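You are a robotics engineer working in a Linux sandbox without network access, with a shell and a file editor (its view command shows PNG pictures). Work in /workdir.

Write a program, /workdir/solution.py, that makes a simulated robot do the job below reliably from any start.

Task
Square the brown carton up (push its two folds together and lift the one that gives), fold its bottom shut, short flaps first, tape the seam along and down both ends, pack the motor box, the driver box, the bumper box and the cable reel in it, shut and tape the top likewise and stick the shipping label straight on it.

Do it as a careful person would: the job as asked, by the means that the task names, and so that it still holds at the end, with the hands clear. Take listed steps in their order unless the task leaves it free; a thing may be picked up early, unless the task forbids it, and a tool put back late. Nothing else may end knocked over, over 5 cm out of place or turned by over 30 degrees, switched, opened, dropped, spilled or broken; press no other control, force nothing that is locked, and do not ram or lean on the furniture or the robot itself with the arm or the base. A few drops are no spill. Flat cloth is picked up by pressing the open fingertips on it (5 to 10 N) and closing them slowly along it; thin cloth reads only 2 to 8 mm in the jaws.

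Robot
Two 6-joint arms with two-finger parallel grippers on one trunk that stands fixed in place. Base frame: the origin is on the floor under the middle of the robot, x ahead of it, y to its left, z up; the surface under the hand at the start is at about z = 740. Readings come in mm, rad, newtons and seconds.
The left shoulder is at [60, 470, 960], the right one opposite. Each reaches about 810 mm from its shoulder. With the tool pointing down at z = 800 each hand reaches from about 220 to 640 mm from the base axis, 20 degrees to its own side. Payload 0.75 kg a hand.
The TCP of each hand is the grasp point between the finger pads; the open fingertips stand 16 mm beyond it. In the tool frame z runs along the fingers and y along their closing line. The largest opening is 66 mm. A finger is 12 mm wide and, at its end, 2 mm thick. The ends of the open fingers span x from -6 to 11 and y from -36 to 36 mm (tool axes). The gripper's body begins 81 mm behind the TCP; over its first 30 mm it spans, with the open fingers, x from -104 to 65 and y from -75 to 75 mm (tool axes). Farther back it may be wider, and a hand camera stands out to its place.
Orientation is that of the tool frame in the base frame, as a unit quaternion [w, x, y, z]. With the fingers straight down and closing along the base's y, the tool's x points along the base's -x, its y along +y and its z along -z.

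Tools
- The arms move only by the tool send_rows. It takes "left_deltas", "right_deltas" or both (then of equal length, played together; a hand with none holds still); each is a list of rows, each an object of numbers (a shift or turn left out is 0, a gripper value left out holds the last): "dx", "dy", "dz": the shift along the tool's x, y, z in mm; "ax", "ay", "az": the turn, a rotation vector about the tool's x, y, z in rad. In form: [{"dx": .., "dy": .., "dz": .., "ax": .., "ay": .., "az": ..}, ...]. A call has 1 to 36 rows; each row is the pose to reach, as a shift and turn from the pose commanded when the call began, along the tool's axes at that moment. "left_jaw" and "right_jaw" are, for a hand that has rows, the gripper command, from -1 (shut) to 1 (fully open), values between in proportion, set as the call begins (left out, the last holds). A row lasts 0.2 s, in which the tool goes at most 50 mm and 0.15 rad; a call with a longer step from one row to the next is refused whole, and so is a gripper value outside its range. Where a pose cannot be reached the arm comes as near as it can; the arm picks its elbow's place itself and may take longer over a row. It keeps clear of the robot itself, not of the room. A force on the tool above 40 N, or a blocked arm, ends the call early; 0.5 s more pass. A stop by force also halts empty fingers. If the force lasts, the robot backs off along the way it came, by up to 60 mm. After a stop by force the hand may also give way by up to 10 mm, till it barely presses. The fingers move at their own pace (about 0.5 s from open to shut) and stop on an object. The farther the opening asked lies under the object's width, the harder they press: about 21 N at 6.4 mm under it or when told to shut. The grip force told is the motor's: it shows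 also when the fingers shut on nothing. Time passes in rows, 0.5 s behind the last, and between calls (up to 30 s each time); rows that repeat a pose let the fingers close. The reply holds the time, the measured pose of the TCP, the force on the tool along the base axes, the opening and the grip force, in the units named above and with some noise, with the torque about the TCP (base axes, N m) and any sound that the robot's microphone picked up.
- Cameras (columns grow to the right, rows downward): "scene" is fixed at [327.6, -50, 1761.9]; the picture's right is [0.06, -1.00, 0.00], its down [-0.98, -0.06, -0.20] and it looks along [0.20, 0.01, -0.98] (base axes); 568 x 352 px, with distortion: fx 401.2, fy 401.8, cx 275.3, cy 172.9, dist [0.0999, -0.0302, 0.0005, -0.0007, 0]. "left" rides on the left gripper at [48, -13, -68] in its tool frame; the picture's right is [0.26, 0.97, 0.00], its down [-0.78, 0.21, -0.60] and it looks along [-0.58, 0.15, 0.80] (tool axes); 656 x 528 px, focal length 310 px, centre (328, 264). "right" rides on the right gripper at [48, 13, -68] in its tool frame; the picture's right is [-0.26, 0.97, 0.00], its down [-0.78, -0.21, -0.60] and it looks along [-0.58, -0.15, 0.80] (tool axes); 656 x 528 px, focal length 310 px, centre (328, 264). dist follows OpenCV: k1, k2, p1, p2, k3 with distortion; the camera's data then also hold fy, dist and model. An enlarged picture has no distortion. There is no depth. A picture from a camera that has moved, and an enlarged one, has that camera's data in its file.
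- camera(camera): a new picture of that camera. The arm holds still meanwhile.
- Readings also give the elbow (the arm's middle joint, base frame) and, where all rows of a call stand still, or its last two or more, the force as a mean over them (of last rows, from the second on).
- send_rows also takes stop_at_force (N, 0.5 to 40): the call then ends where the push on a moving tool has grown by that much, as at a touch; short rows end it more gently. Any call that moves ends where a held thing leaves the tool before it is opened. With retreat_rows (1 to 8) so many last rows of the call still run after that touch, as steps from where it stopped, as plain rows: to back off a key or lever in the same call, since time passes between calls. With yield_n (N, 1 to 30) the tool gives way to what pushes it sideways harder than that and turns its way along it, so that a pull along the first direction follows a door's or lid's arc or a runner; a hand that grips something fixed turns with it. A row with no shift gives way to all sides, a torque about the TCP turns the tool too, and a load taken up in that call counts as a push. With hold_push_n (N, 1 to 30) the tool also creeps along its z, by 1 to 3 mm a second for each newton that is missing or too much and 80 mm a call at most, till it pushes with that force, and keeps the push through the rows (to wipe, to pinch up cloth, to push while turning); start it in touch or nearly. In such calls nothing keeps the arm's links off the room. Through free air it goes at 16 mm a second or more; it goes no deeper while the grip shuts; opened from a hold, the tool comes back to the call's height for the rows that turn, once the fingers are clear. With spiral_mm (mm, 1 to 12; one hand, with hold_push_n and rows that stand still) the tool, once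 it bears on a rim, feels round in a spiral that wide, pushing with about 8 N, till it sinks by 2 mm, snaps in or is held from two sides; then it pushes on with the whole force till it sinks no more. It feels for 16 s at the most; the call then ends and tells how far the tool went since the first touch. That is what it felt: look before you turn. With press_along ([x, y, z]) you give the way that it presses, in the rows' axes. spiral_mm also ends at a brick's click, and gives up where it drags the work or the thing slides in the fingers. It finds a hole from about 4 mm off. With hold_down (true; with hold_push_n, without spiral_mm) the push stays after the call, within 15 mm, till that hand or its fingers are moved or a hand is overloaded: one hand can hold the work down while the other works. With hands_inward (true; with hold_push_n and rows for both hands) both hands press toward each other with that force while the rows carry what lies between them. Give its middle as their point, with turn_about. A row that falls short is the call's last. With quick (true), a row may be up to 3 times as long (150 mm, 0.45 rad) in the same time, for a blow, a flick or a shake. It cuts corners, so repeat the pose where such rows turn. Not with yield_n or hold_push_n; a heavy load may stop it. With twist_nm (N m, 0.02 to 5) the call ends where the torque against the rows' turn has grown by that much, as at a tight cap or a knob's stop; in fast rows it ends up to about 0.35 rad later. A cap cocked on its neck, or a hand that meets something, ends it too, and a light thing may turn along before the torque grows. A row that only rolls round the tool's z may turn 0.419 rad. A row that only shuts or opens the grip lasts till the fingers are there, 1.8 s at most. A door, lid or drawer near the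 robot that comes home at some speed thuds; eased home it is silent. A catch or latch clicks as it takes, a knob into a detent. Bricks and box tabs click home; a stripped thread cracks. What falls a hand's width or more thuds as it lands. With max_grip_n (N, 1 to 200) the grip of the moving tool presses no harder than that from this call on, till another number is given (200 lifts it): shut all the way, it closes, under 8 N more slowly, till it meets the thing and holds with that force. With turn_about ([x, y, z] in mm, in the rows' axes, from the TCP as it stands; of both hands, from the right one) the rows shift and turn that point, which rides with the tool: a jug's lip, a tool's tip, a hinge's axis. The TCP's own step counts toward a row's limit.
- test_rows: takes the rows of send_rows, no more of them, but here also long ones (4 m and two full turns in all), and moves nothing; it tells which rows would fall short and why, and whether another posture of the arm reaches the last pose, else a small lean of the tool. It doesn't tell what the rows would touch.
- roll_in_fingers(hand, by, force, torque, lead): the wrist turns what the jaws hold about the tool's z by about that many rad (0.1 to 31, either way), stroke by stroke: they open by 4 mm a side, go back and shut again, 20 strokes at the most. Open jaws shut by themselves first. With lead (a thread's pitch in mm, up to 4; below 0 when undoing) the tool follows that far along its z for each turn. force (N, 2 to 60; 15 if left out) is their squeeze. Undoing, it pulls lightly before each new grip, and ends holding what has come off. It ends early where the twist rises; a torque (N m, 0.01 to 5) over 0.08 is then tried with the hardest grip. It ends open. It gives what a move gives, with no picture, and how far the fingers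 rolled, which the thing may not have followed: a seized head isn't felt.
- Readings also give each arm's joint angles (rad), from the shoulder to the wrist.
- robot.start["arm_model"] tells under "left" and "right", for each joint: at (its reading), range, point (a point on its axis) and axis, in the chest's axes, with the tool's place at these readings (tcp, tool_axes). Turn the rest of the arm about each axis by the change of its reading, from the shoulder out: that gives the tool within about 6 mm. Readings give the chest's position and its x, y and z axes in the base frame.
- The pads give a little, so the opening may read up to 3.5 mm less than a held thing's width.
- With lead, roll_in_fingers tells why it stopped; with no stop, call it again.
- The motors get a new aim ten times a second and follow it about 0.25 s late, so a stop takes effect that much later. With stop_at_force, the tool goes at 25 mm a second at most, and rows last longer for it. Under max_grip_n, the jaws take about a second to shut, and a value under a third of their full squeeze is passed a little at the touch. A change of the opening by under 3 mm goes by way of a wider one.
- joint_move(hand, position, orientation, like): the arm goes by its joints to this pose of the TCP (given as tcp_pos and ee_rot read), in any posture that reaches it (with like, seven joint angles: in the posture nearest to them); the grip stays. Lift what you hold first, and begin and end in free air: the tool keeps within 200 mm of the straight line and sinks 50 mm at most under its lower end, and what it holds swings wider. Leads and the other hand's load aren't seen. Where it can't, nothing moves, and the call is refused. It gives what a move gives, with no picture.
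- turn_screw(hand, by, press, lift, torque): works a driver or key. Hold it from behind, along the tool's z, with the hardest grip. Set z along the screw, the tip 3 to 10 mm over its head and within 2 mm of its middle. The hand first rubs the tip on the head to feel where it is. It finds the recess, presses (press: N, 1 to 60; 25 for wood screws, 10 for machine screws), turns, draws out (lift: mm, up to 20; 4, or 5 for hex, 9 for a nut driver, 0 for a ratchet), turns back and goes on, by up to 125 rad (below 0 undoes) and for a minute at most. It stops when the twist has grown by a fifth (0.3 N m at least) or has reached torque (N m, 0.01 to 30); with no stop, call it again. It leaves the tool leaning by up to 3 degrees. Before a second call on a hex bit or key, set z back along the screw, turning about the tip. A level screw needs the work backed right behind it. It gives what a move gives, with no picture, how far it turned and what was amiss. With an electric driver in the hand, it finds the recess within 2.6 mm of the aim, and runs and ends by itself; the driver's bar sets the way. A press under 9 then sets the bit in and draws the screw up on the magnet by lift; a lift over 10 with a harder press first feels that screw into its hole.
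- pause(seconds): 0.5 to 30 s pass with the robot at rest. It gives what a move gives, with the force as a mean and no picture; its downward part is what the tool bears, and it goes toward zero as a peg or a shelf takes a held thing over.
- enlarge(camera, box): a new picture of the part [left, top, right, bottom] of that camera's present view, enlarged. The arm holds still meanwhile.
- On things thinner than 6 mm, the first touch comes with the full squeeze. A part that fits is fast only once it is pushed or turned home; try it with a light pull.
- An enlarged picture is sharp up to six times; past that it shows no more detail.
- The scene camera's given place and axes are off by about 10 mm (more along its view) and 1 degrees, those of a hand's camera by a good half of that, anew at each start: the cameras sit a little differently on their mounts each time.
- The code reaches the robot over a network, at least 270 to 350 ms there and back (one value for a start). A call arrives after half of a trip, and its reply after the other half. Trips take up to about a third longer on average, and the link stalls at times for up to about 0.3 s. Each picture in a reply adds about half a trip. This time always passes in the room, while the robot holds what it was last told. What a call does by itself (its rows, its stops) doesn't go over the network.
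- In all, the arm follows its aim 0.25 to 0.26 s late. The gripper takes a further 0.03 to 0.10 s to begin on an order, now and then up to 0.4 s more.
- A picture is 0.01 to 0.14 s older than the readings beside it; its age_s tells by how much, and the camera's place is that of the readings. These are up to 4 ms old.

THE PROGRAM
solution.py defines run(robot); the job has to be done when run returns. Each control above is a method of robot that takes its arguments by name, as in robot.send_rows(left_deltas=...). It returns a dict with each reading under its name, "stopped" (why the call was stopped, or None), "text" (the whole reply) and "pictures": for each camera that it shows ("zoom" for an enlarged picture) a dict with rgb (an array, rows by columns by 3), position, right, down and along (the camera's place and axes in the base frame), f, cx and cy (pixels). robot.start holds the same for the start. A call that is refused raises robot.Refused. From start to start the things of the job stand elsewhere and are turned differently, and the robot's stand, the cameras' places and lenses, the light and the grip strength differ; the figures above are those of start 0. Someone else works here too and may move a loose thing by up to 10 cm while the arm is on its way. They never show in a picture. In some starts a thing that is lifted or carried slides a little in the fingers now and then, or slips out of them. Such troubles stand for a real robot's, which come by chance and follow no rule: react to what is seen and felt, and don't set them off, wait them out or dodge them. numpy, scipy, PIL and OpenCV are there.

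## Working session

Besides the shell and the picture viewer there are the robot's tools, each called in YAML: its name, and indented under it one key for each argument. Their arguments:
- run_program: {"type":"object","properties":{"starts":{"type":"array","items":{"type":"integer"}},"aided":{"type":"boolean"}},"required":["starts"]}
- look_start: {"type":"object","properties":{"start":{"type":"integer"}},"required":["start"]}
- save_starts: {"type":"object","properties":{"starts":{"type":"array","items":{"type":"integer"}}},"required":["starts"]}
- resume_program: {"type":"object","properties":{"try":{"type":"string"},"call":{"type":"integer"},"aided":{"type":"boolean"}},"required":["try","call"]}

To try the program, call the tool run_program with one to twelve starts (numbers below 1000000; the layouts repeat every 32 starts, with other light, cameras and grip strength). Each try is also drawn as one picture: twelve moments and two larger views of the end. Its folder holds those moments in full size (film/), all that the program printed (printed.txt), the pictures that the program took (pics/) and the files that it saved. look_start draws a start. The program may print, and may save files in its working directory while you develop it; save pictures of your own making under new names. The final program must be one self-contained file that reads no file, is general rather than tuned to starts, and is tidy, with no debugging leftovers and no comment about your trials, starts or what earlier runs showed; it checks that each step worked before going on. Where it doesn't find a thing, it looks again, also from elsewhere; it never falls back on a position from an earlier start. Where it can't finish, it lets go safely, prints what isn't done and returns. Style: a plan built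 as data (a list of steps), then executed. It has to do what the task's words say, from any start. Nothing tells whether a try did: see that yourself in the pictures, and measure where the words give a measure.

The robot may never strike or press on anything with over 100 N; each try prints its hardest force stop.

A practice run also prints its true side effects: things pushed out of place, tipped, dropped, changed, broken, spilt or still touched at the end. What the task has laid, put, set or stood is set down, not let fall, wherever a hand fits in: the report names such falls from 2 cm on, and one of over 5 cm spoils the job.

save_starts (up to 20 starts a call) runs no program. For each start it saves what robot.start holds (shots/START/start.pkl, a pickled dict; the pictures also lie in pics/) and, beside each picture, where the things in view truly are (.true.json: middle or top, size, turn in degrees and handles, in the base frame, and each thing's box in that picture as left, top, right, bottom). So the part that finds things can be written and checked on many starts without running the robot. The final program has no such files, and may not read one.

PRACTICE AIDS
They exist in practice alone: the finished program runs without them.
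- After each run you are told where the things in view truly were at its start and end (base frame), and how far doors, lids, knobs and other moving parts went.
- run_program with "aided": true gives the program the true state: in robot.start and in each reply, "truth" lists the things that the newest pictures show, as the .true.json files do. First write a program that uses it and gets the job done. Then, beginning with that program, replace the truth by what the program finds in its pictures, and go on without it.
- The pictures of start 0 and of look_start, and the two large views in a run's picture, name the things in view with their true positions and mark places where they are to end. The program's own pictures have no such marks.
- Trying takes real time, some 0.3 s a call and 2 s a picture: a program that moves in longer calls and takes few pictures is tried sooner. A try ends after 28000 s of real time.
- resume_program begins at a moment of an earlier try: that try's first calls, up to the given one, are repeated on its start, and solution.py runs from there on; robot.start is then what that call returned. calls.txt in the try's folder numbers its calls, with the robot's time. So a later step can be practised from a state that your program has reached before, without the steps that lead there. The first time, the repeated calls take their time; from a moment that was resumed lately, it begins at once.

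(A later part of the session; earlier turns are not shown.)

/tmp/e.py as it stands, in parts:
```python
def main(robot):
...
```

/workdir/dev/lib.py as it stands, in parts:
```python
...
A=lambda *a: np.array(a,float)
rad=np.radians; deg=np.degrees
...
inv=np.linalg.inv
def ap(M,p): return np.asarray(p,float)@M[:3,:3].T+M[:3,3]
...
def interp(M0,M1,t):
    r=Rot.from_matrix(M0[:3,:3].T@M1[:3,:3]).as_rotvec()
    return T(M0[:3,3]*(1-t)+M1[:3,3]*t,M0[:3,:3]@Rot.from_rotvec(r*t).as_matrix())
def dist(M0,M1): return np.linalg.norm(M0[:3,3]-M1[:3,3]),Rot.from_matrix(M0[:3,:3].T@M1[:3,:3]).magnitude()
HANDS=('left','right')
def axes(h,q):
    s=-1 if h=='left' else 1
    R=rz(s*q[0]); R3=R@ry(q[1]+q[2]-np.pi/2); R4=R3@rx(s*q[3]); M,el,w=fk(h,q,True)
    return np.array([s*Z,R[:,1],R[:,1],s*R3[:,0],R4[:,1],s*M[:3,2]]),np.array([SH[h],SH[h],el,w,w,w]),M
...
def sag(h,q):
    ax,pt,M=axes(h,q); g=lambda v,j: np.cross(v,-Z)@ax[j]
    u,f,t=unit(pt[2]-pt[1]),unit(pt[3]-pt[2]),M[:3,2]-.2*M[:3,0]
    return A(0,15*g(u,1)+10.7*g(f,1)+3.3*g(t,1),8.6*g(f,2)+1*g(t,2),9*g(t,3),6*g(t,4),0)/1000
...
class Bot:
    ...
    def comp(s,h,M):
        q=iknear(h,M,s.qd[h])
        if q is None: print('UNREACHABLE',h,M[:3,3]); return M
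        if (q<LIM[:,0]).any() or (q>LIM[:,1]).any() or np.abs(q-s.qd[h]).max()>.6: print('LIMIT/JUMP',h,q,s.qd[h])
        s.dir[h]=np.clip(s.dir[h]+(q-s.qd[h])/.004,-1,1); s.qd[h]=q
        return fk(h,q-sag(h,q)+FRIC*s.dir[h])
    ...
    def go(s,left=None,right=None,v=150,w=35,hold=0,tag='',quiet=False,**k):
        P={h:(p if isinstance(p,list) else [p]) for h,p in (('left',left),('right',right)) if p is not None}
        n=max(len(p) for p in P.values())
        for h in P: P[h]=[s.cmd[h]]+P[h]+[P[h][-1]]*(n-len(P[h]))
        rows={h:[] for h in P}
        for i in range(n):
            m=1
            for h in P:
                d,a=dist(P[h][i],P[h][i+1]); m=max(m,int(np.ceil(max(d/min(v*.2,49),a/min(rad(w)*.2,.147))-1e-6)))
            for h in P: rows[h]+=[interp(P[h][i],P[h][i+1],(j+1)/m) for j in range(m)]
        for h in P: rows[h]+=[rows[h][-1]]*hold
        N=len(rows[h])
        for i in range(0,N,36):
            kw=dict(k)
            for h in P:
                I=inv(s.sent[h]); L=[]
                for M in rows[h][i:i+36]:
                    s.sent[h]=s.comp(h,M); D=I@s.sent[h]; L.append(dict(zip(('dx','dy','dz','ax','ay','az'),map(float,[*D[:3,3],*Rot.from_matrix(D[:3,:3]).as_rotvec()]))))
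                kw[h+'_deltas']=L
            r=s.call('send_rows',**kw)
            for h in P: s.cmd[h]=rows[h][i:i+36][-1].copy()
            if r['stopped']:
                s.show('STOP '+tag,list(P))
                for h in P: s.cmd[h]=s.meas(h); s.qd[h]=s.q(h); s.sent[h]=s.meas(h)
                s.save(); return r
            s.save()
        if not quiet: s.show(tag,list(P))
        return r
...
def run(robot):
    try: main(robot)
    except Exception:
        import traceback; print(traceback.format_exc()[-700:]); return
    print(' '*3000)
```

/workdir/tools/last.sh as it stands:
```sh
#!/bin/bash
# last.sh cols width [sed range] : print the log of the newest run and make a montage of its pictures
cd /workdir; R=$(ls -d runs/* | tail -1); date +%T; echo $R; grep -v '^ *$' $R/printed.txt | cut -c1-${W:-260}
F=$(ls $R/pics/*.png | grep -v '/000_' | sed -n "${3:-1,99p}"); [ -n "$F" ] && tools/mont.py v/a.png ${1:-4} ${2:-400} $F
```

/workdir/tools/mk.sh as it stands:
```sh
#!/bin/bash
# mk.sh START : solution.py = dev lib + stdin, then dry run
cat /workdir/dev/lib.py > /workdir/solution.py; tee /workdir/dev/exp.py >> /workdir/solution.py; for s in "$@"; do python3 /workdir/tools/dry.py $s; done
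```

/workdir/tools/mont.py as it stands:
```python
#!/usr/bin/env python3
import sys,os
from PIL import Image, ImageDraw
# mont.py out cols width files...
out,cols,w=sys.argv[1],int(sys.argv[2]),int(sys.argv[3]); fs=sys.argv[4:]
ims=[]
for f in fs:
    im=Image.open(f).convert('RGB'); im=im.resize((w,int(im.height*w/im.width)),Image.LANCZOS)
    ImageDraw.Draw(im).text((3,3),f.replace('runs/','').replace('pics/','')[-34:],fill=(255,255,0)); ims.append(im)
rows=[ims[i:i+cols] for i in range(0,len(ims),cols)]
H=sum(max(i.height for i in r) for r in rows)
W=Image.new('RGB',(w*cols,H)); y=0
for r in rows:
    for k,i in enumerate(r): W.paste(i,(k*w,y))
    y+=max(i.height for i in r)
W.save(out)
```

run_program:
  starts: [0,32,64]
  aided: true

```text
start 0: the program ran to its end; ended at 31 s after 24 calls; force stops 0; side effects: spares motor is still touched; spares bumpers is still touched; picture: runs/010_start0/film.png
truly, at the start (base frame, mm): motor box middle [410.0, 20.0, 759.0], turned -157.0 degrees; brown carton inside top [489.0, -190.0, 818.0], turned -88.0 degrees; driver box middle [425.0, 108.0, 751.0], turned 159.0 degrees; bumper box middle [428.0, 198.0, 756.0], turned 180.0 degrees; cable reel middle [541.0, 239.0, 757.0], turned 179.0 degrees; shipping label middle [655.0, 112.0, 815.0], turned -118.0 degrees; brown carton left bottom flap middle [447.0, -156.0, 748.0], turned to 0.0 degrees (shut 90.0, open 0.0); brown carton front bottom flap middle [445.0, -191.0, 742.0], turned to 0.0 degrees (shut 90.0, open 0.0); brown carton left wall middle [530.0, -154.0, 748.0], turned to 2.0 degrees (shut 90.0, open 0.0); brown carton back bottom flap middle [449.0, -341.0, 751.0], turned to 0.0 degrees (shut 90.0, open 0.0);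 brown carton back wall middle [535.0, -339.0, 751.0], turned to 178.0 degrees (shut 90.0, open 0.0); brown carton left top flap middle [612.0, -151.0, 748.0], turned to 0.0 degrees (shut 90.0, open 0.0); brown carton front top flap middle [617.0, -186.0, 742.0], turned to 0.0 degrees (shut 90.0, open 0.0); brown carton back top flap middle [622.0, -336.0, 751.0], turned to 0.0 degrees (shut 90.0, open 0.0); label feeder middle [678.0, 100.0, 777.0], turned -118.0 degrees; red tape gun middle [527.0, -537.0, 769.0], turned -3.0 degrees
truly, at the end (base frame, mm): motor box middle [543.0, -295.0, 961.0], turned 170.0 degrees; brown carton inside top [489.0, -190.0, 818.0], turned -88.0 degrees; driver box middle [425.0, 108.0, 751.0], turned 159.0 degrees; bumper box middle [304.0, 265.0, 929.0], turned 99.0 degrees; cable reel middle [541.0, 239.0, 757.0], turned 179.0 degrees; shipping label middle [655.0, 112.0, 815.0], turned -118.0 degrees; brown carton back wall middle [535.0, -339.0, 751.0], turned to 178.0 degrees (shut 90.0, open 0.0); brown carton back top flap middle [622.0, -336.0, 751.0], turned to 0.0 degrees (shut 90.0, open 0.0); brown carton back bottom flap middle [449.0, -341.0, 751.0], turned to 0.0 degrees (shut 90.0, open 0.0); brown carton left wall middle [530.0, -154.0, 748.0], turned to 2.0 degrees (shut 90.0, open 0.0); brown carton front top flap middle [617.0, -186.0, 742.0], turned to 0.0 degrees (shut 90.0, open 0.0); brown carton front bottom flap middle [445.0, -191.0, 742.0], turned to 0.0 degrees (shut 90.0, open 0.0); brown carton left top flap middle [612.0, -151.0, 748.0], turned to 0.0 degrees (shut 90.0, open 0.0); brown carton left bottom flap middle [447.0, -156.0, 748.0], turned to 0.0 degrees (shut 90.0, open 0.0); leaflet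 middle [821.0, -285.0, 873.0], turned -97.0 degrees; red tape gun middle [527.0, -537.0, 769.0], turned -3.0 degrees
truly, parts that move: brown carton left bottom flap turns from 90 (shut) to 0 (open) degrees: 0 at the start, 0 to 0 on the way, 0 at the end; brown carton front bottom flap turns from 90 (shut) to 0 (open) degrees: 0 at the start, 0 to 0 on the way, 0 at the end; brown carton left wall turns from 90 (shut) to 0 (open) degrees: 2 at the start, 2 to 2 on the way, 2 at the end; brown carton back bottom flap turns from 90 (shut) to 0 (open) degrees: 0 at the start, 0 to 0 on the way, 0 at the end; brown carton back wall turns from 90 (shut) to 0 (open) degrees: 178 at the start, 178 to 178 on the way, 178 at the end; brown carton left top flap turns from 90 (shut) to 0 (open) degrees: 0 at the start, 0 to 0 on the way, 0 at the end; brown carton front top flap turns from 90 (shut) to 0 (open) degrees: 0 at the start, 0 to 0 on the way, 0 at the end; brown carton back top flap turns from 90 (shut) to 0 (open) degrees: 0 at the start, 0 to 0 on the way, 0 at the end
[1 t=1 w=1] jm  |l p[ 349.4  331.2 1051. ] e[-0.6  1.2  1. ] r[ 0.  -0.2  0. ] F[ 4.2 -2.4  2.3] w65.9 
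[2 t=3 w=2] jm  |r p[409.1  21.4 852.8] e[-0.9  1.4  3.8] r[ 0.4 -0.4  0.4] F[-5.1 -7.9  1.1] w65.9 
[4 t=6 w=5]  |r p[409.   20.8 767.4] e[-1.   0.8  2.4] r[ 0.2 -0.6  0.2] F[-1.   1.3  2.1] w65.9 
[6 t=8 w=8] jaw |r p[408.9  20.7 766.6] e[-1.1  0.7  1.6] r[ 0.2 -0.6  0.2] F[-0.4 -0.6  4.7] w47.2 
{'name': 'motor box', 'centre': [406.0, 27.0, 759.0], 'size': [52.0, 48.0, 38.0], 'yaw': -155.0, 'tilt': 0, 'foot_top_z': [740.0, 778.0]}
[8 t=11 w=11]  |r p[408.2  19.7 903.7] e[-1.8 -0.3 -5.3] r[-0.3  0.4  0. ] F[ 0.6  0.7 -4.1] w47.2 
[9 t=13 w=13] jm  |r p[ 348.3 -330.3  999.3] e[-1.7 -0.3 -0.7] r[0.1 0.2 0. ] F[4.3 3.  1.4] w47.2 
[10 t=15 w=15] jm  |l p[428.8 197.9 847.1] e[ 0.8 -0.1  1.1] r[-0.2 -0.2  0.1] F[-6.1  5.2  0.4] w65.9 
[12 t=17 w=18]  |l p[427.9 198.3 763.2] e[-0.1  0.3  1.2] r[ 0.  -0.3  0.2] F[1.7 0.2 2. ] w65.9 
[14 t=19 w=21] jaw |l p[427.1 198.2 762.1] e[-0.9  0.2  0.1] r[ 0.  -0.2  0.3] F[ 1.9 -0.5  4.1] w46.0 
{'name': 'bumper box', 'centre': [427.0, 199.0, 756.0], 'size': [66.0, 46.0, 32.0], 'yaw': 180.0, 'tilt': 0, 'foot_top_z': [740.0, 772.0]}
[16 t=22 w=25]  |l p[426.3 198.2 904.7] e[-1.7  0.2 -1.3] r[0.3 0.1 0.2] F[ 0.   0.  -3.3] w45.6 
[17 t=24 w=27] jm  |l p[349.4 330.6 999.6] e[-0.6  0.6 -0.4] r[ 0.1 -0.1 -0.1] F[ 4.4 -3.2  0.6] w45.6 
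Traceback (most recent call last):
  File "solution.py", line 188, in run
    try: main(robot)
         ~~~~^^^^^^^
  File "solution.py", line 221, in main
    b.go(**tg,quiet=True,v=200,w=42)
    ~~~~^^^^^^^^^^^^^^^^^^^^^^^^^^^^
  File "solution.py", line 128, in go
    r=s.call('send_rows',**kw)
  File "solution.py", line 82, in call
    r=getattr(s.r,name)(**k); s.n+=1
Refused: row 1 steps farther than a row can; nothing moved

start 32: the program ran to its end; ended at 32 s after 24 calls; force stops 0; side effects: spares motor is still touched; spares bumpers is still touched; picture: runs/010_start32/film.png
truly, at the start (base frame, mm): motor box middle [410.0, 20.0, 759.0], turned -157.0 degrees; brown carton inside top [489.0, -190.0, 818.0], turned -88.0 degrees; driver box middle [425.0, 108.0, 751.0], turned 159.0 degrees; bumper box middle [428.0, 198.0, 756.0], turned 180.0 degrees; cable reel middle [541.0, 239.0, 757.0], turned 179.0 degrees; shipping label middle [655.0, 112.0, 815.0], turned -118.0 degrees; brown carton left bottom flap middle [447.0, -156.0, 748.0], turned to 0.0 degrees (shut 90.0, open 0.0); brown carton front bottom flap middle [445.0, -191.0, 742.0], turned to 0.0 degrees (shut 90.0, open 0.0); brown carton left wall middle [530.0, -154.0, 748.0], turned to 2.0 degrees (shut 90.0, open 0.0); brown carton back bottom flap middle [449.0, -341.0, 751.0], turned to 0.0 degrees (shut 90.0, open 0.0); brown carton left top flap middle [612.0, -151.0, 748.0], turned to 0.0 degrees (shut 90.0, open 0.0); brown carton back wall middle [535.0, -339.0, 751.0], turned to 178.0 degrees (shut 90.0, open 0.0); brown carton front top flap middle [617.0, -186.0, 742.0], turned to 0.0 degrees (shut 90.0, open 0.0); brown carton back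 top flap middle [622.0, -336.0, 751.0], turned to 0.0 degrees (shut 90.0, open 0.0); label feeder middle [678.0, 100.0, 777.0], turned -118.0 degrees
truly, at the end (base frame, mm): motor box middle [545.0, -297.0, 964.0], turned 169.0 degrees; brown carton inside top [489.0, -190.0, 818.0], turned -88.0 degrees; driver box middle [425.0, 108.0, 751.0], turned 159.0 degrees; bumper box middle [303.0, 267.0, 929.0], turned 99.0 degrees; cable reel middle [541.0, 239.0, 757.0], turned 179.0 degrees; shipping label middle [655.0, 112.0, 815.0], turned -118.0 degrees; brown carton back wall middle [535.0, -339.0, 751.0], turned to 178.0 degrees (shut 90.0, open 0.0); brown carton back top flap middle [622.0, -336.0, 751.0], turned to 0.0 degrees (shut 90.0, open 0.0); brown carton back bottom flap middle [449.0, -341.0, 751.0], turned to 0.0 degrees (shut 90.0, open 0.0); brown carton front top flap middle [617.0, -186.0, 742.0], turned to 0.0 degrees (shut 90.0, open 0.0); brown carton left wall middle [530.0, -154.0, 748.0], turned to 2.0 degrees (shut 90.0, open 0.0); brown carton front bottom flap middle [445.0, -191.0, 742.0], turned to 0.0 degrees (shut 90.0, open 0.0); brown carton left top flap middle [612.0, -151.0, 748.0], turned to 0.0 degrees (shut 90.0, open 0.0); brown carton left bottom flap middle [447.0, -156.0, 748.0], turned to 0.0 degrees (shut 90.0, open 0.0); leaflet middle [821.0, -285.0, 873.0], turned -97.0 degrees; red tape gun middle [527.0, -537.0, 769.0], turned -3.0 degrees
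truly, parts that move: brown carton left bottom flap turns from 90 (shut) to 0 (open) degrees: 0 at the start, 0 to 0 on the way, 0 at the end; brown carton front bottom flap turns from 90 (shut) to 0 (open) degrees: 0 at the start, 0 to 0 on the way, 0 at the end; brown carton left wall turns from 90 (shut) to 0 (open) degrees: 2 at the start, 2 to 2 on the way, 2 at the end; brown carton back bottom flap turns from 90 (shut) to 0 (open) degrees: 0 at the start, 0 to 0 on the way, 0 at the end; brown carton left top flap turns from 90 (shut) to 0 (open) degrees: 0 at the start, 0 to 0 on the way, 0 at the end; brown carton back wall turns from 90 (shut) to 0 (open) degrees: 178 at the start, 178 to 178 on the way, 178 at the end; brown carton front top flap turns from 90 (shut) to 0 (open) degrees: 0 at the start, 0 to 0 on the way, 0 at the end; brown carton back top flap turns from 90 (shut) to 0 (open) degrees: 0 at the start, 0 to 0 on the way, 0 at the end
[1 t=1 w=1] jm  |l p[ 351.   330.2 1050.5] e[1.  0.2 0.5] r[ 0.3 -0.2 -0.1] F[ 4.7 -2.5  2.4] w65.9 
[2 t=3 w=2] jm  |r p[410.1  21.3 852.4] e[0.1 1.3 3.4] r[-0.  -0.3  0.5] F[-4.8 -8.3  1. ] w65.9 
[4 t=6 w=5]  |r p[409.2  19.5 765.1] e[-0.8 -0.5  0.1] r[-0.2 -0.3  0.1] F[-0.8 -2.2  1.5] w65.9 
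[6 t=8 w=8] jaw |r p[408.9  20.1 764.7] e[-1.1  0.1 -0.3] r[-0.1 -0.3  0.1] F[1.3 2.2 3.6] w47.3 
{'name': 'motor box', 'centre': [407.0, 27.0, 759.0], 'size': [52.0, 48.0, 38.0], 'yaw': -156.0, 'tilt': 0, 'foot_top_z': [740.0, 778.0]}
[8 t=11 w=11]  |r p[407.7  19.9 903.7] e[-2.3 -0.1 -5.3] r[-0.4  0.5  0.1] F[ 0.2  0.2 -3.4] w47.3 
[9 t=14 w=13] jm  |r p[ 348.7 -330.1  999.3] e[-1.3 -0.1 -0.7] r[-0.1  0.2  0.3] F[ 4.   2.8 -0.5] w47.3 
[10 t=15 w=16] jm  |l p[427.7 197.5 847.4] e[-0.3 -0.5  1.4] r[ 0.  -0.5  0.2] F[-5.5  4.9  0.7] w65.9 
[12 t=18 w=19]  |l p[427.7 196.6 763.3] e[-0.3 -1.4  1.3] r[-0.1 -0.1  0.5] F[ 1.1 -1.3  1.6] w65.9 
[14 t=20 w=22] jaw |l p[427.  196.5 762.6] e[-1.  -1.5  0.6] r[-0.1  0.   0.5] F[ 1.2 -0.1  3.2] w45.6 
{'name': 'bumper box', 'centre': [428.0, 198.0, 756.0], 'size': [66.0, 46.0, 32.0], 'yaw': 180.0, 'tilt': 0, 'foot_top_z': [740.0, 772.0]}
[16 t=23 w=26]  |l p[425.1 197.7 903.7] e[-2.9 -0.3 -2.3] r[0.3 0.6 0.3] F[-0.1  0.1 -4.2] w45.6 
[17 t=25 w=29] jm  |l p[349.8 330.1 999.8] e[-0.2  0.1 -0.2] r[ 0.2 -0.1 -0.1] F[ 3.2 -2.7  1.1] w45.6 
Traceback (most recent call last):
  File "solution.py", line 188, in run
    try: main(robot)
         ~~~~^^^^^^^
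  File "solution.py", line 221, in main
    b.go(**tg,quiet=True,v=200,w=42)
    ~~~~^^^^^^^^^^^^^^^^^^^^^^^^^^^^
  File "solution.py", line 128, in go
    r=s.call('send_rows',**kw)
  File "solution.py", line 82, in call
    r=getattr(s.r,name)(**k); s.n+=1
Refused: row 1 steps farther than a row can; nothing moved

start 64: the program ran to its end; ended at 30 s after 24 calls; force stops 0; side effects: spares motor is still touched; spares bumpers is still touched; picture: runs/010_start64/film.png
truly, at the start (base frame, mm): motor box middle [410.0, 20.0, 759.0], turned -157.0 degrees; brown carton inside top [489.0, -190.0, 818.0], turned -88.0 degrees; driver box middle [425.0, 108.0, 751.0], turned 159.0 degrees; bumper box middle [428.0, 198.0, 756.0], turned 180.0 degrees; cable reel middle [541.0, 239.0, 757.0], turned 179.0 degrees; shipping label middle [655.0, 112.0, 815.0], turned -118.0 degrees; brown carton front bottom flap middle [445.0, -191.0, 742.0], turned to 0.0 degrees (shut 90.0, open 0.0); brown carton back bottom flap middle [449.0, -341.0, 751.0], turned to 0.0 degrees (shut 90.0, open 0.0); brown carton left bottom flap middle [447.0, -156.0, 748.0], turned to 0.0 degrees (shut 90.0, open 0.0); brown carton back wall middle [535.0, -339.0, 751.0], turned to 178.0 degrees (shut 90.0, open 0.0); brown carton left wall middle [530.0, -154.0, 748.0], turned to 2.0 degrees (shut 90.0, open 0.0); brown carton front top flap middle [617.0, -186.0, 742.0], turned to 0.0 degrees (shut 90.0, open 0.0); brown carton left top flap middle [612.0, -151.0, 748.0], turned to 0.0 degrees (shut 90.0, open 0.0); brown carton back top flap middle [622.0, -336.0, 751.0], turned to 0.0 degrees (shut 90.0, open 0.0); red tape gun middle [527.0, -537.0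, 769.0], turned -3.0 degrees; label feeder middle [678.0, 100.0, 777.0], turned -118.0 degrees
truly, at the end (base frame, mm): motor box middle [546.0, -296.0, 961.0], turned 168.0 degrees; brown carton inside top [489.0, -190.0, 818.0], turned -88.0 degrees; driver box middle [425.0, 108.0, 751.0], turned 159.0 degrees; bumper box middle [304.0, 267.0, 930.0], turned 102.0 degrees; cable reel middle [541.0, 239.0, 757.0], turned 179.0 degrees; shipping label middle [655.0, 112.0, 815.0], turned -118.0 degrees; brown carton back wall middle [535.0, -339.0, 751.0], turned to 178.0 degrees (shut 90.0, open 0.0); brown carton back top flap middle [622.0, -336.0, 751.0], turned to 0.0 degrees (shut 90.0, open 0.0); brown carton back bottom flap middle [449.0, -341.0, 751.0], turned to 0.0 degrees (shut 90.0, open 0.0); brown carton front top flap middle [617.0, -186.0, 742.0], turned to 0.0 degrees (shut 90.0, open 0.0); brown carton left wall middle [530.0, -154.0, 748.0], turned to 2.0 degrees (shut 90.0, open 0.0); brown carton front bottom flap middle [445.0, -191.0, 742.0], turned to 0.0 degrees (shut 90.0, open 0.0); brown carton left top flap middle [612.0, -151.0, 748.0], turned to 0.0 degrees (shut 90.0, open 0.0); brown carton left bottom flap middle [447.0, -156.0, 748.0], turned to 0.0 degrees (shut 90.0, open 0.0); leaflet middle [821.0, -285.0, 873.0], turned -97.0 degrees; red tape gun middle [527.0, -537.0, 769.0], turned -3.0 degrees
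truly, parts that move: brown carton front bottom flap turns from 90 (shut) to 0 (open) degrees: 0 at the start, 0 to 0 on the way, 0 at the end; brown carton back bottom flap turns from 90 (shut) to 0 (open) degrees: 0 at the start, 0 to 0 on the way, 0 at the end; brown carton left bottom flap turns from 90 (shut) to 0 (open) degrees: 0 at the start, 0 to 0 on the way, 0 at the end; brown carton back wall turns from 90 (shut) to 0 (open) degrees: 178 at the start, 178 to 178 on the way, 178 at the end; brown carton left wall turns from 90 (shut) to 0 (open) degrees: 2 at the start, 2 to 2 on the way, 2 at the end; brown carton front top flap turns from 90 (shut) to 0 (open) degrees: 0 at the start, 0 to 0 on the way, 0 at the end; brown carton left top flap turns from 90 (shut) to 0 (open) degrees: 0 at the start, 0 to 0 on the way, 0 at the end; brown carton back top flap turns from 90 (shut) to 0 (open) degrees: 0 at the start, 0 to 0 on the way, 0 at the end
[1 t=1 w=1] jm  |l p[ 349.7  330.7 1050.7] e[-0.3  0.7  0.7] r[-0.1 -0.1  0. ] F[ 3.8 -3.7  2.5] w65.9 
[2 t=3 w=2] jm  |r p[407.6  23.1 852.1] e[-2.4  3.1  3.1] r[ 0.3 -0.3  0.2] F[-6.1 -7.   0.4] w65.9 
[4 t=6 w=5]  |r p[406.6  20.5 766.1] e[-3.4  0.5  1.1] r[-0.2 -0.4  0.2] F[0.6 0.  2.7] w65.9 
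[6 t=8 w=8] jaw |r p[406.8  20.3 764.8] e[-3.2  0.3 -0.2] r[-0.2 -0.5  0.2] F[0.8 3.  4.5] w47.2 
{'name': 'motor box', 'centre': [407.0, 28.0, 759.0], 'size': [52.0, 48.0, 38.0], 'yaw': -156.0, 'tilt': 0, 'foot_top_z': [740.0, 778.0]}
[8 t=10 w=11]  |r p[407.   22.7 902.9] e[-3.   2.7 -6.1] r[-0.4  0.5  0.6] F[ 0.8  1.6 -4.7] w47.2 
[9 t=13 w=13] jm  |r p[ 348.3 -330.4  999. ] e[-1.7 -0.4 -1. ] r[0.2 0.2 0.1] F[4.9 2.8 0. ] w47.2 
[10 t=14 w=16] jm  |l p[428.1 197.2 847.6] e[ 0.1 -0.8  1.6] r[ 0.2 -0.2 -0.2] F[-5.   4.3  0. ] w65.9 
[12 t=17 w=19]  |l p[428.  196.6 763.8] e[ 0.  -1.4  1.8] r[-0.1 -0.2  0. ] F[ 0.7 -0.7  2.3] w65.9 
[14 t=19 w=22] jaw |l p[427.6 196.4 763.1] e[-0.4 -1.6  1.1] r[-0.1 -0.2  0.1] F[-0.5 -0.3  5.2] w45.6 
{'name': 'bumper box', 'centre': [428.0, 198.0, 756.0], 'size': [66.0, 46.0, 32.0], 'yaw': 180.0, 'tilt': 0, 'foot_top_z': [740.0, 772.0]}
[16 t=22 w=26]  |l p[425.3 197.5 901.9] e[-2.7 -0.5 -4.1] r[0.2 0.1 0. ] F[ 0.2  0.4 -2.1] w45.6 
[17 t=23 w=28] jm  |l p[ 349.7  330.3 1000.1] e[-0.3  0.3  0.1] r[ 0.1 -0.1  0. ] F[ 3.8 -2.4  0. ] w45.4 
Traceback (most recent call last):
  File "solution.py", line 188, in run
    try: main(robot)
         ~~~~^^^^^^^
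  File "solution.py", line 221, in main
    b.go(**tg,quiet=True,v=200,w=42)
    ~~~~^^^^^^^^^^^^^^^^^^^^^^^^^^^^
  File "solution.py", line 128, in go
    r=s.call('send_rows',**kw)
  File "solution.py", line 82, in call
    r=getattr(s.r,name)(**k); s.n+=1
Refused: row 1 steps farther than a row can; nothing moved
```

```bash
/workdir/tools/last.sh 4 400 1,8p
```

```text
13:41:40
runs/010_start64
[1 t=1 w=1] jm  |l p[ 349.7  330.7 1050.7] e[-0.3  0.7  0.7] r[-0.1 -0.1  0. ] F[ 3.8 -3.7  2.5] w65.9 
[2 t=3 w=2] jm  |r p[407.6  23.1 852.1] e[-2.4  3.1  3.1] r[ 0.3 -0.3  0.2] F[-6.1 -7.   0.4] w65.9 
[4 t=6 w=5]  |r p[406.6  20.5 766.1] e[-3.4  0.5  1.1] r[-0.2 -0.4  0.2] F[0.6 0.  2.7] w65.9 
[6 t=8 w=8] jaw |r p[406.8  20.3 764.8] e[-3.2  0.3 -0.2] r[-0.2 -0.5  0.2] F[0.8 3.  4.5] w47.2 
{'name': 'motor box', 'centre': [407.0, 28.0, 759.0], 'size': [52.0, 48.0, 38.0], 'yaw': -156.0, 'tilt': 0, 'foot_top_z': [740.0, 778.0]}
[8 t=10 w=11]  |r p[407.   22.7 902.9] e[-3.   2.7 -6.1] r[-0.4  0.5  0.6] F[ 0.8  1.6 -4.7] w47.2 
[9 t=13 w=13] jm  |r p[ 348.3 -330.4  999. ] e[-1.7 -0.4 -1. ] r[0.2 0.2 0.1] F[4.9 2.8 0. ] w47.2 
[10 t=14 w=16] jm  |l p[428.1 197.2 847.6] e[ 0.1 -0.8  1.6] r[ 0.2 -0.2 -0.2] F[-5.   4.3  0. ] w65.9 
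[12 t=17 w=19]  |l p[428.  196.6 763.8] e[ 0.  -1.4  1.8] r[-0.1 -0.2  0. ] F[ 0.7 -0.7  2.3] w65.9 
[14 t=19 w=22] jaw |l p[427.6 196.4 763.1] e[-0.4 -1.6  1.1] r[-0.1 -0.2  0.1] F[-0.5 -0.3  5.2] w45.6 
{'name': 'bumper box', 'centre': [428.0, 198.0, 756.0], 'size': [66.0, 46.0, 32.0], 'yaw': 180.0, 'tilt': 0, 'foot_top_z': [740.0, 772.0]}
[16 t=22 w=26]  |l p[425.3 197.5 901.9] e[-2.7 -0.5 -4.1] r[0.2 0.1 0. ] F[ 0.2  0.4 -2.1] w45.6 
[17 t=23 w=28] jm  |l p[ 349.7  330.3 1000.1] e[-0.3  0.3  0.1] r[ 0.1 -0.1  0. ] F[ 3.8 -2.4  0. ] w45.4 
Traceback (most recent call last):
  File "solution.py", line 188, in run
    try: main(robot)
         ~~~~^^^^^^^
  File "solution.py", line 221, in main
    b.go(**tg,quiet=True,v=200,w=42)
    ~~~~^^^^^^^^^^^^^^^^^^^^^^^^^^^^
  File "solution.py", line 128, in go
    r=s.call('send_rows',**kw)
  File "solution.py", line 82, in call
    r=getattr(s.r,name)(**k); s.n+=1
Refused: row 1 steps farther than a row can; nothing moved
```

View /workdir/v/a.png

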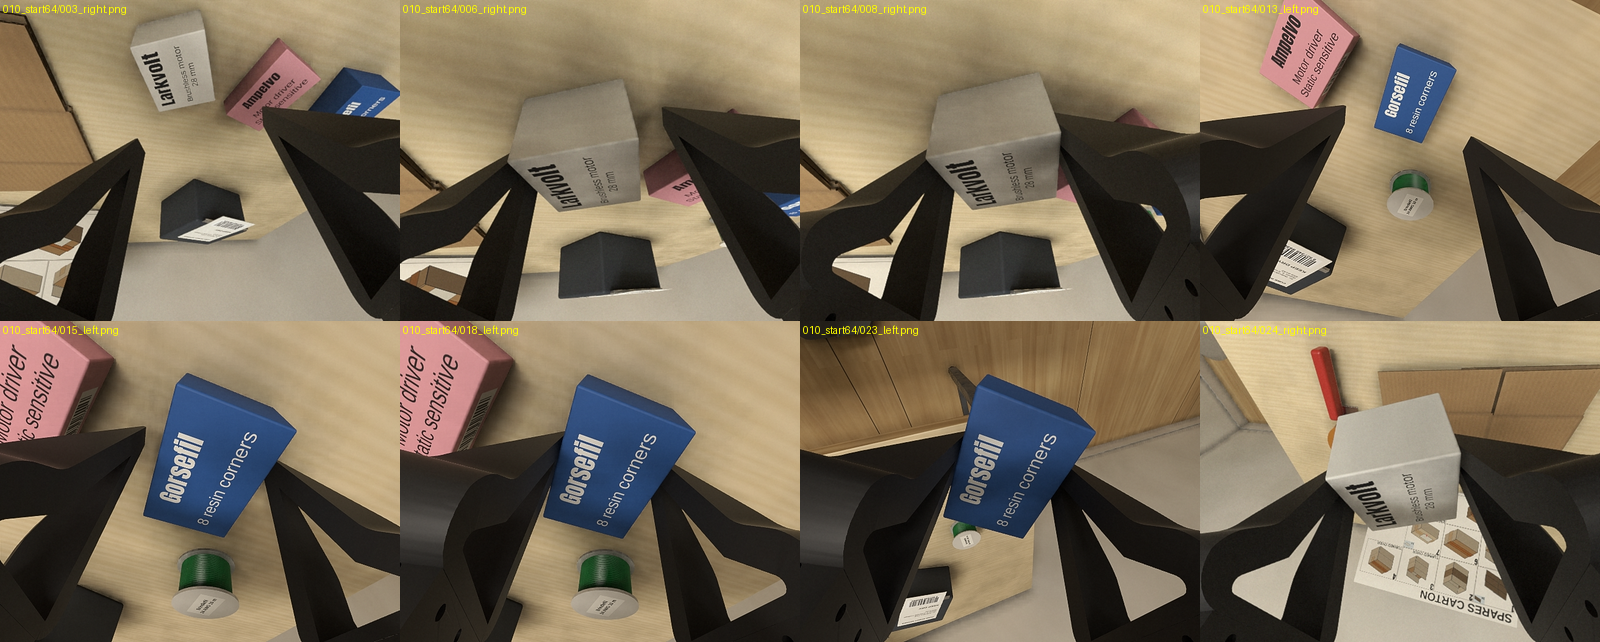

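```bash
cd /workdir && python3 - <<'EOF'
s=open('dev/lib.py').read()
s=s.replace("min(v*.2,49),a/min(rad(w)*.2,.147)","min(v*.2,36),a/min(rad(w)*.2,.115)")
s=s.replace("s.sent[h]=s.comp(h,M); D=","S=s.comp(h,M); d,a=dist(s.sent[h],S); s.sent[h]=interp(s.sent[h],S,min(1,49/(d+1e-9),.147/(a+1e-9))); D=")
s=s.replace("print(traceback.format_exc()[-700:]); return","print(traceback.format_exc()[-700:])")
open('dev/lib.py','w').write(s)
EOF
tools/mk.sh 0 < /tmp/e.py
```

```text
dry ok
```

run_program:
  starts: [0,32,64]
  aided: true

```text
start 0: the program ran to its end; ended at 207 s after 152 calls; force stops 0; side effects: spares motor is still touched; spares bumpers is still touched; picture: runs/011_start0/film.png
truly, at the start (base frame, mm): motor box middle [410.0, 20.0, 759.0], turned -157.0 degrees; brown carton inside top [489.0, -190.0, 818.0], turned -88.0 degrees; driver box middle [425.0, 108.0, 751.0], turned 159.0 degrees; bumper box middle [428.0, 198.0, 756.0], turned 180.0 degrees; cable reel middle [541.0, 239.0, 757.0], turned 179.0 degrees; shipping label middle [655.0, 112.0, 815.0], turned -118.0 degrees; brown carton left bottom flap middle [447.0, -156.0, 748.0], turned to 0.0 degrees (shut 90.0, open 0.0); brown carton front bottom flap middle [445.0, -191.0, 742.0], turned to 0.0 degrees (shut 90.0, open 0.0); brown carton left wall middle [530.0, -154.0, 748.0], turned to 2.0 degrees (shut 90.0, open 0.0); brown carton back bottom flap middle [449.0, -341.0, 751.0], turned to 0.0 degrees (shut 90.0, open 0.0); brown carton back wall middle [535.0, -339.0, 751.0], turned to 178.0 degrees (shut 90.0, open 0.0); brown carton left top flap middle [612.0, -151.0, 748.0], turned to 0.0 degrees (shut 90.0, open 0.0); brown carton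 front top flap middle [617.0, -186.0, 742.0], turned to 0.0 degrees (shut 90.0, open 0.0); brown carton back top flap middle [622.0, -336.0, 751.0], turned to 0.0 degrees (shut 90.0, open 0.0); label feeder middle [678.0, 100.0, 777.0], turned -118.0 degrees; red tape gun middle [527.0, -537.0, 769.0], turned -3.0 degrees
truly, at the end (base frame, mm): motor box middle [363.0, -553.0, 1066.0], turned 161.0 degrees; brown carton inside top [489.0, -190.0, 818.0], turned -88.0 degrees; driver box middle [425.0, 108.0, 751.0], turned 159.0 degrees; bumper box middle [424.0, 341.0, 934.0], turned -125.0 degrees; cable reel middle [541.0, 239.0, 757.0], turned 179.0 degrees; shipping label middle [655.0, 112.0, 815.0], turned -118.0 degrees; red tape gun middle [527.0, -537.0, 769.0], turned -3.0 degrees; label feeder middle [678.0, 100.0, 777.0], turned -118.0 degrees; brown carton back bottom flap middle [449.0, -341.0, 751.0], turned to 0.0 degrees (shut 90.0, open 0.0); brown carton back wall middle [535.0, -339.0, 751.0], turned to 178.0 degrees (shut 90.0, open 0.0)
truly, parts that move: brown carton left bottom flap turns from 90 (shut) to 0 (open) degrees: 0 at the start, 0 to 0 on the way, 0 at the end; brown carton front bottom flap turns from 90 (shut) to 0 (open) degrees: 0 at the start, 0 to 0 on the way, 0 at the end; brown carton left wall turns from 90 (shut) to 0 (open) degrees: 2 at the start, 2 to 2 on the way, 2 at the end; brown carton back bottom flap turns from 90 (shut) to 0 (open) degrees: 0 at the start, 0 to 0 on the way, 0 at the end; brown carton back wall turns from 90 (shut) to 0 (open) degrees: 178 at the start, 178 to 178 on the way, 178 at the end; brown carton left top flap turns from 90 (shut) to 0 (open) degrees: 0 at the start, 0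 to 0 on the way, 0 at the end; brown carton front top flap turns from 90 (shut) to 0 (open) degrees: 0 at the start, 0 to 0 on the way, 0 at the end; brown carton back top flap turns from 90 (shut) to 0 (open) degrees: 0 at the start, 0 to 0 on the way, 0 at the end

start 32: the program ran to its end; ended at 213 s after 152 calls; force stops 0; side effects: spares motor is still touched; spares bumpers is still touched; picture: runs/011_start32/film.png
truly, at the start (base frame, mm): motor box middle [410.0, 20.0, 759.0], turned -157.0 degrees; brown carton inside top [489.0, -190.0, 818.0], turned -88.0 degrees; driver box middle [425.0, 108.0, 751.0], turned 159.0 degrees; bumper box middle [428.0, 198.0, 756.0], turned 180.0 degrees; cable reel middle [541.0, 239.0, 757.0], turned 179.0 degrees; shipping label middle [655.0, 112.0, 815.0], turned -118.0 degrees; brown carton left bottom flap middle [447.0, -156.0, 748.0], turned to 0.0 degrees (shut 90.0, open 0.0); brown carton front bottom flap middle [445.0, -191.0, 742.0], turned to 0.0 degrees (shut 90.0, open 0.0); brown carton left wall middle [530.0, -154.0, 748.0], turned to 2.0 degrees (shut 90.0, open 0.0); brown carton back bottom flap middle [449.0, -341.0, 751.0], turned to 0.0 degrees (shut 90.0, open 0.0); brown carton left top flap middle [612.0, -151.0, 748.0], turned to 0.0 degrees (shut 90.0, open 0.0); brown carton back wall middle [535.0, -339.0, 751.0], turned to 178.0 degrees (shut 90.0, open 0.0); brown carton front top flap middle [617.0, -186.0, 742.0], turned to 0.0 degrees (shut 90.0, open 0.0); brown carton back top flap middle [622.0, -336.0, 751.0], turned to 0.0 degrees (shut 90.0, open 0.0); label feeder middle [678.0, 100.0, 777.0], turned -118.0 degrees
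truly, at the end (base frame, mm): motor box middle [360.0, -558.0, 1068.0], turned 163.0 degrees; brown carton inside top [489.0, -190.0, 818.0], turned -88.0 degrees; driver box middle [425.0, 108.0, 751.0], turned 159.0 degrees; bumper box middle [423.0, 338.0, 936.0], turned -140.0 degrees; cable reel middle [541.0, 239.0, 757.0], turned 179.0 degrees; shipping label middle [655.0, 112.0, 815.0], turned -118.0 degrees; red tape gun middle [527.0, -537.0, 769.0], turned -3.0 degrees; label feeder middle [678.0, 100.0, 777.0], turned -118.0 degrees; brown carton back bottom flap middle [449.0, -341.0, 751.0], turned to 0.0 degrees (shut 90.0, open 0.0); brown carton back wall middle [535.0, -339.0, 751.0], turned to 178.0 degrees (shut 90.0, open 0.0)
truly, parts that move: brown carton left bottom flap turns from 90 (shut) to 0 (open) degrees: 0 at the start, 0 to 0 on the way, 0 at the end; brown carton front bottom flap turns from 90 (shut) to 0 (open) degrees: 0 at the start, 0 to 0 on the way, 0 at the end; brown carton left wall turns from 90 (shut) to 0 (open) degrees: 2 at the start, 2 to 2 on the way, 2 at the end; brown carton back bottom flap turns from 90 (shut) to 0 (open) degrees: 0 at the start, 0 to 0 on the way, 0 at the end; brown carton left top flap turns from 90 (shut) to 0 (open) degrees: 0 at the start, 0 to 0 on the way, 0 at the end; brown carton back wall turns from 90 (shut) to 0 (open) degrees: 178 at the start, 178 to 178 on the way, 178 at the end; brown carton front top flap turns from 90 (shut) to 0 (open) degrees: 0 at the start, 0 to 0 on the way, 0 at the end; brown carton back top flap turns from 90 (shut) to 0 (open) degrees: 0 at the start, 0 to 0 on the way, 0 at the end

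start 64: the program ran to its end; ended at 200 s after 152 calls; force stops 0; side effects: spares motor is still touched; spares bumpers is still touched; picture: runs/011_start64/film.png
truly, at the start (base frame, mm): motor box middle [410.0, 20.0, 759.0], turned -157.0 degrees; brown carton inside top [489.0, -190.0, 818.0], turned -88.0 degrees; driver box middle [425.0, 108.0, 751.0], turned 159.0 degrees; bumper box middle [428.0, 198.0, 756.0], turned 180.0 degrees; cable reel middle [541.0, 239.0, 757.0], turned 179.0 degrees; shipping label middle [655.0, 112.0, 815.0], turned -118.0 degrees; brown carton front bottom flap middle [445.0, -191.0, 742.0], turned to 0.0 degrees (shut 90.0, open 0.0); brown carton back bottom flap middle [449.0, -341.0, 751.0], turned to 0.0 degrees (shut 90.0, open 0.0); brown carton left bottom flap middle [447.0, -156.0, 748.0], turned to 0.0 degrees (shut 90.0, open 0.0); brown carton back wall middle [535.0, -339.0, 751.0], turned to 178.0 degrees (shut 90.0, open 0.0); brown carton left wall middle [530.0, -154.0, 748.0], turned to 2.0 degrees (shut 90.0, open 0.0); brown carton front top flap middle [617.0, -186.0, 742.0], turned to 0.0 degrees (shut 90.0, open 0.0); brown carton left top flap middle [612.0, -151.0, 748.0], turned to 0.0 degrees (shut 90.0, open 0.0); brown carton back top flap middle [622.0, -336.0, 751.0], turned to 0.0 degrees (shut 90.0, open 0.0); red tape gun middle [527.0, -537.0, 769.0], turned -3.0 degrees; label feeder middle [678.0, 100.0, 777.0], turned -118.0 degrees
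truly, at the end (base frame, mm): motor box middle [362.0, -559.0, 1067.0], turned 164.0 degrees; brown carton inside top [489.0, -190.0, 818.0], turned -88.0 degrees; driver box middle [425.0, 108.0, 751.0], turned 159.0 degrees; bumper box middle [424.0, 341.0, 935.0], turned -144.0 degrees; cable reel middle [541.0, 239.0, 757.0], turned 179.0 degrees; shipping label middle [655.0, 112.0, 815.0], turned -118.0 degrees; red tape gun middle [527.0, -537.0, 769.0], turned -3.0 degrees; label feeder middle [678.0, 100.0, 777.0], turned -118.0 degrees; brown carton back bottom flap middle [449.0, -341.0, 751.0], turned to 0.0 degrees (shut 90.0, open 0.0); brown carton back wall middle [535.0, -339.0, 751.0], turned to 178.0 degrees (shut 90.0, open 0.0)
truly, parts that move: brown carton front bottom flap turns from 90 (shut) to 0 (open) degrees: 0 at the start, 0 to 0 on the way, 0 at the end; brown carton back bottom flap turns from 90 (shut) to 0 (open) degrees: 0 at the start, 0 to 0 on the way, 0 at the end; brown carton left bottom flap turns from 90 (shut) to 0 (open) degrees: 0 at the start, 0 to 0 on the way, 0 at the end; brown carton back wall turns from 90 (shut) to 0 (open) degrees: 178 at the start, 178 to 178 on the way, 178 at the end; brown carton left wall turns from 90 (shut) to 0 (open) degrees: 2 at the start, 2 to 2 on the way, 2 at the end; brown carton front top flap turns from 90 (shut) to 0 (open) degrees: 0 at the start, 0 to 0 on the way, 0 at the end; brown carton left top flap turns from 90 (shut) to 0 (open) degrees: 0 at the start, 0 to 0 on the way, 0 at the end; brown carton back top flap turns from 90 (shut) to 0 (open) degrees: 0 at the start, 0 to 0 on the way, 0 at the end
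```

```bash
cd /workdir; cat > dev/fithid.py <<'EOF'
import sys; sys.path.insert(0,'/workdir/dev')
from lib import *
np.set_printoptions(precision=1)
D={}
for st in (0,32,64):
    rec=pickle.load(open(f'runs/011_start{st}/rec.pkl','rb'))
    for h in HANDS: D[st,h]=[r for r in rec if r[0]==h and r[3]]
for h in HANDS:
    print(h,[len(D[st,h]) for st in (0,32,64)])
    for i in range(0,20,2):
        print(deg(D[0,h][i][1]).round(0),*[ap(inv(D[st,h][i][2]),D[st,h][i][3]['centre']) for st in (0,32,64)])
def feats(h,r):
    q=r[1]; ax,pt,M=axes(h,q); p=A(*r[3]['centre'])
    J=np.array([np.cross(ax[j],p-pt[j]) for j in range(6)]).T/1000
    s=sag(h,q)*100
    return np.column_stack([M[:3,:3],J[:,:5],J[:,1:5]*s[1:5],J[:,3:5]*np.tanh(s[3:5]*10),J[:,[0,3,4]]*r[4][[0,3,4]],np.eye(3)]),p-r[2][:3,3]
for h in HANDS:
    for st in (0,32,64):
        F=[feats(h,r) for r in D[st,h][1:]]; Am=np.vstack([f[0] for f in F]); y=np.hstack([f[1] for f in F])
        for n in (3,8,12,20):
            c=np.linalg.lstsq(Am[:,:n],y,rcond=None)[0]; print(h,st,n,'res %.2f'%(Am[:,:n]@c-y).std(),c)
EOF
python3 dev/fithid.py
```

```text
left [46, 46, 46]
[36. 38. 93.  0. 49. 36.] [-0.5  1.1  6.1] [-0.5  0.5  7. ] [-0.4  0.7  7.1]
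[ 74.  28. 112. -61. 103. -15.] [ -1.9 -16.6  16.8] [ -1.8 -16.1  18. ] [ -1.8 -17.   17.7]
[ 75.   5. 142. -60.  86. -11.] [  0.3 -20.1  13.7] [  0.4 -19.9  14.3] [  0.2 -19.3  15.4]
[ 55.   7. 132. -94.  70.  96.] [19.4  9.  13.7] [19.9  8.9 14.2] [19.5  8.8 14.2]
[ 63.  30.  89. -77.  69.  67.] [17.1  4.  16.2] [16.3  3.3 16.6] [16.1  3.7 17.1]
[ 48.  12. 100. -63.  87. -51.] [ -5.8 -12.8  17.3] [ -5.6 -12.8  18.7] [ -5.  -13.1  18.7]
[ 45.   8. 106. -65. 109. -68.] [-10.3  -7.7  18.6] [-10.8  -7.6  19.2] [-11.   -7.7  19.9]
[ -11.    9.   95.    7.  107. -120.] [-3.1  2.8  6.7] [-3.   3.5  6.9] [-3.1  2.7  7.6]
[-45. -10. 124.  39.  79. -77.] [-9.8  5.1  2.7] [-9.9  4.5  2.8] [-10.    4.5   2.8]
[-13.  -1.  97.   7.  89. -55.] [-3.9 -0.3  6.1] [-3.2 -0.2  7.3] [-4.1 -0.9  8. ]
right [46, 46, 46]
[ 58.  56.  57. -11.  54.  40.] [1.4 7.  7.4] [2.3 7.  6.7] [-1.2  7.1  6.5]
[13. 23. 78. 18. 67. 25.] [0.  1.1 6.5] [0.6 1.3 7. ] [-2.8  1.4  5.8]
[ 38.  -8. 118. -19.  54.  46.] [1.5 5.1 5.5] [2.  5.9 4.3] [-0.7  4.9  3.7]
[ 29.   4. 107.  37.  59. -87.] [-0.1  0.1  9.2] [1.6 0.2 8.4] [-2.8  0.4  8.3]
[ 18.  38.  48.   5.  93. -96.] [ 2.7 -1.7 12.7] [ 0.2 -1.3  7.1] [-3.8 -1.8  7.8]
[  50.   28.   91.  -71.  102. -118.] [ 3.7 -4.   7.4] [ 0.2 -4.1  1.9] [-2.5 -4.1  2.4]
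[ 37.  44.  80. -68.  98. -94.] [ 1.4 -3.7  8.9] [-1.7 -3.1  3.8] [-4.3 -4.4  3.9]
[  50.    2.  109.  -30.   67. -144.] [ 4.6 -7.9  9.1] [ 2.3 -8.   4.3] [-1.4 -7.1  4.1]
[ 48.  11.  98. -81.  61. -76.] [ 0.  -7.4  4.4] [-1.8 -7.  -1. ] [-4.8 -7.3 -0.5]
[  -1.    5.  113.  -42.   23. -123.] [ 3.4 -5.1  6.8] [ 0.7 -4.8  1.5] [-2.5 -5.2  0.7]
left 0 3 res 7.37 [ 1.9 -1.7 11.2]
left 0 8 res 1.11 [  0.1   0.1   8.6 -30.9  -6.6   6.7  71.  -11.5]
left 0 12 res 1.11 [  0.1   0.1   8.5 -31.   -8.1   6.1  71.2 -13.    0.6   2.   -1.5  -2. ]
left 0 20 res 0.72 [ -0.1  -0.1   9.7 -21.7   4.4   2.4  70.4 -10.1  -2.7   0.8   2.3  17.6   0.5  -3.7  -0.4  -0.1   0.1  -0.6   3.7   2.5]
left 32 3 res 7.29 [ 1.8 -1.8 11.6]
left 32 8 res 0.98 [  0.1  -0.1   9.2 -30.6  -7.9   7.3  70.3 -12.6]
left 32 12 res 0.97 [  0.1  -0.1   9.  -30.7 -10.5   7.6  70.5 -14.7   1.3   1.4  -2.6  -3.3]
left 32 20 res 0.54 [ -0.1  -0.3  10.1 -21.4  -0.7   5.   69.4 -10.9  -1.2  -1.5   1.2   5.8   0.6  -0.   -0.2   0.6   0.1  -0.5   3.6   1.8]
left 64 3 res 7.33 [ 1.7 -1.8 11.9]
left 64 8 res 1.01 [ -0.   -0.1   9.4 -30.4  -7.6   7.6  70.4 -12.4]
left 64 12 res 1.01 [ -0.   -0.1   9.4 -30.3 -10.3   7.9  70.2 -13.5   1.2   0.5   0.8  -1. ]
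left 64 20 res 0.57 [ -0.2  -0.3  10.4 -20.9  -1.8   6.1  69.   -9.1  -0.8  -3.7   2.7   8.4   1.5  -0.5  -0.3   1.    0.4  -0.4   3.7   1.4]
right 0 3 res 3.49 [ 0.3 -1.6 11.1]
right 0 8 res 2.40 [  0.6  -0.3  11.1   3.8 -14.   21.7  -7.4 -38.2]
right 0 12 res 2.21 [  0.6  -0.2  11.5   5.  -24.6  58.1 -10.2 -30.3   7.8 -51.7   7.2  20. ]
right 0 20 res 1.40 [  1.4  -0.1  13.1   2.2  -3.6  19.3 -10.1 -45.1   1.6 -20.6  -9.2   3.4   4.6   0.8  -0.1   1.2   0.3  -7.3   0.    1.3]
right 32 3 res 3.04 [-0.  -1.5  6. ]
right 32 8 res 1.93 [  0.5  -0.3   5.5   4.7 -11.   21.   -4.2 -32.1]
right 32 12 res 1.82 [  0.5  -0.2   6.    5.8 -17.   41.7  -7.  -26.    4.4 -31.5  10.8  11.7]
right 32 20 res 0.45 [  1.4  -0.    7.7   2.3   4.    1.7  -6.8 -41.1  -1.7  -0.3   0.   -6.5   0.9   1.2   0.    0.5   0.4  -7.6   0.3   1. ]
right 64 3 res 2.99 [-3.2 -1.7  5.8]
right 64 8 res 1.96 [ -2.6  -0.5   5.4   4.5 -11.   20.4  -4.  -31.1]
right 64 12 res 1.83 [ -2.6  -0.5   5.7   5.6 -19.6  47.6  -6.5 -24.9   6.2 -38.9   7.4  15.1]
right 64 20 res 0.51 [ -1.8  -0.3   7.3   2.1   3.3   7.6  -7.  -40.9  -0.5  -6.7  -3.3   8.9   1.   -2.6  -0.3   1.6   0.2  -7.8   0.3   1.6]
```

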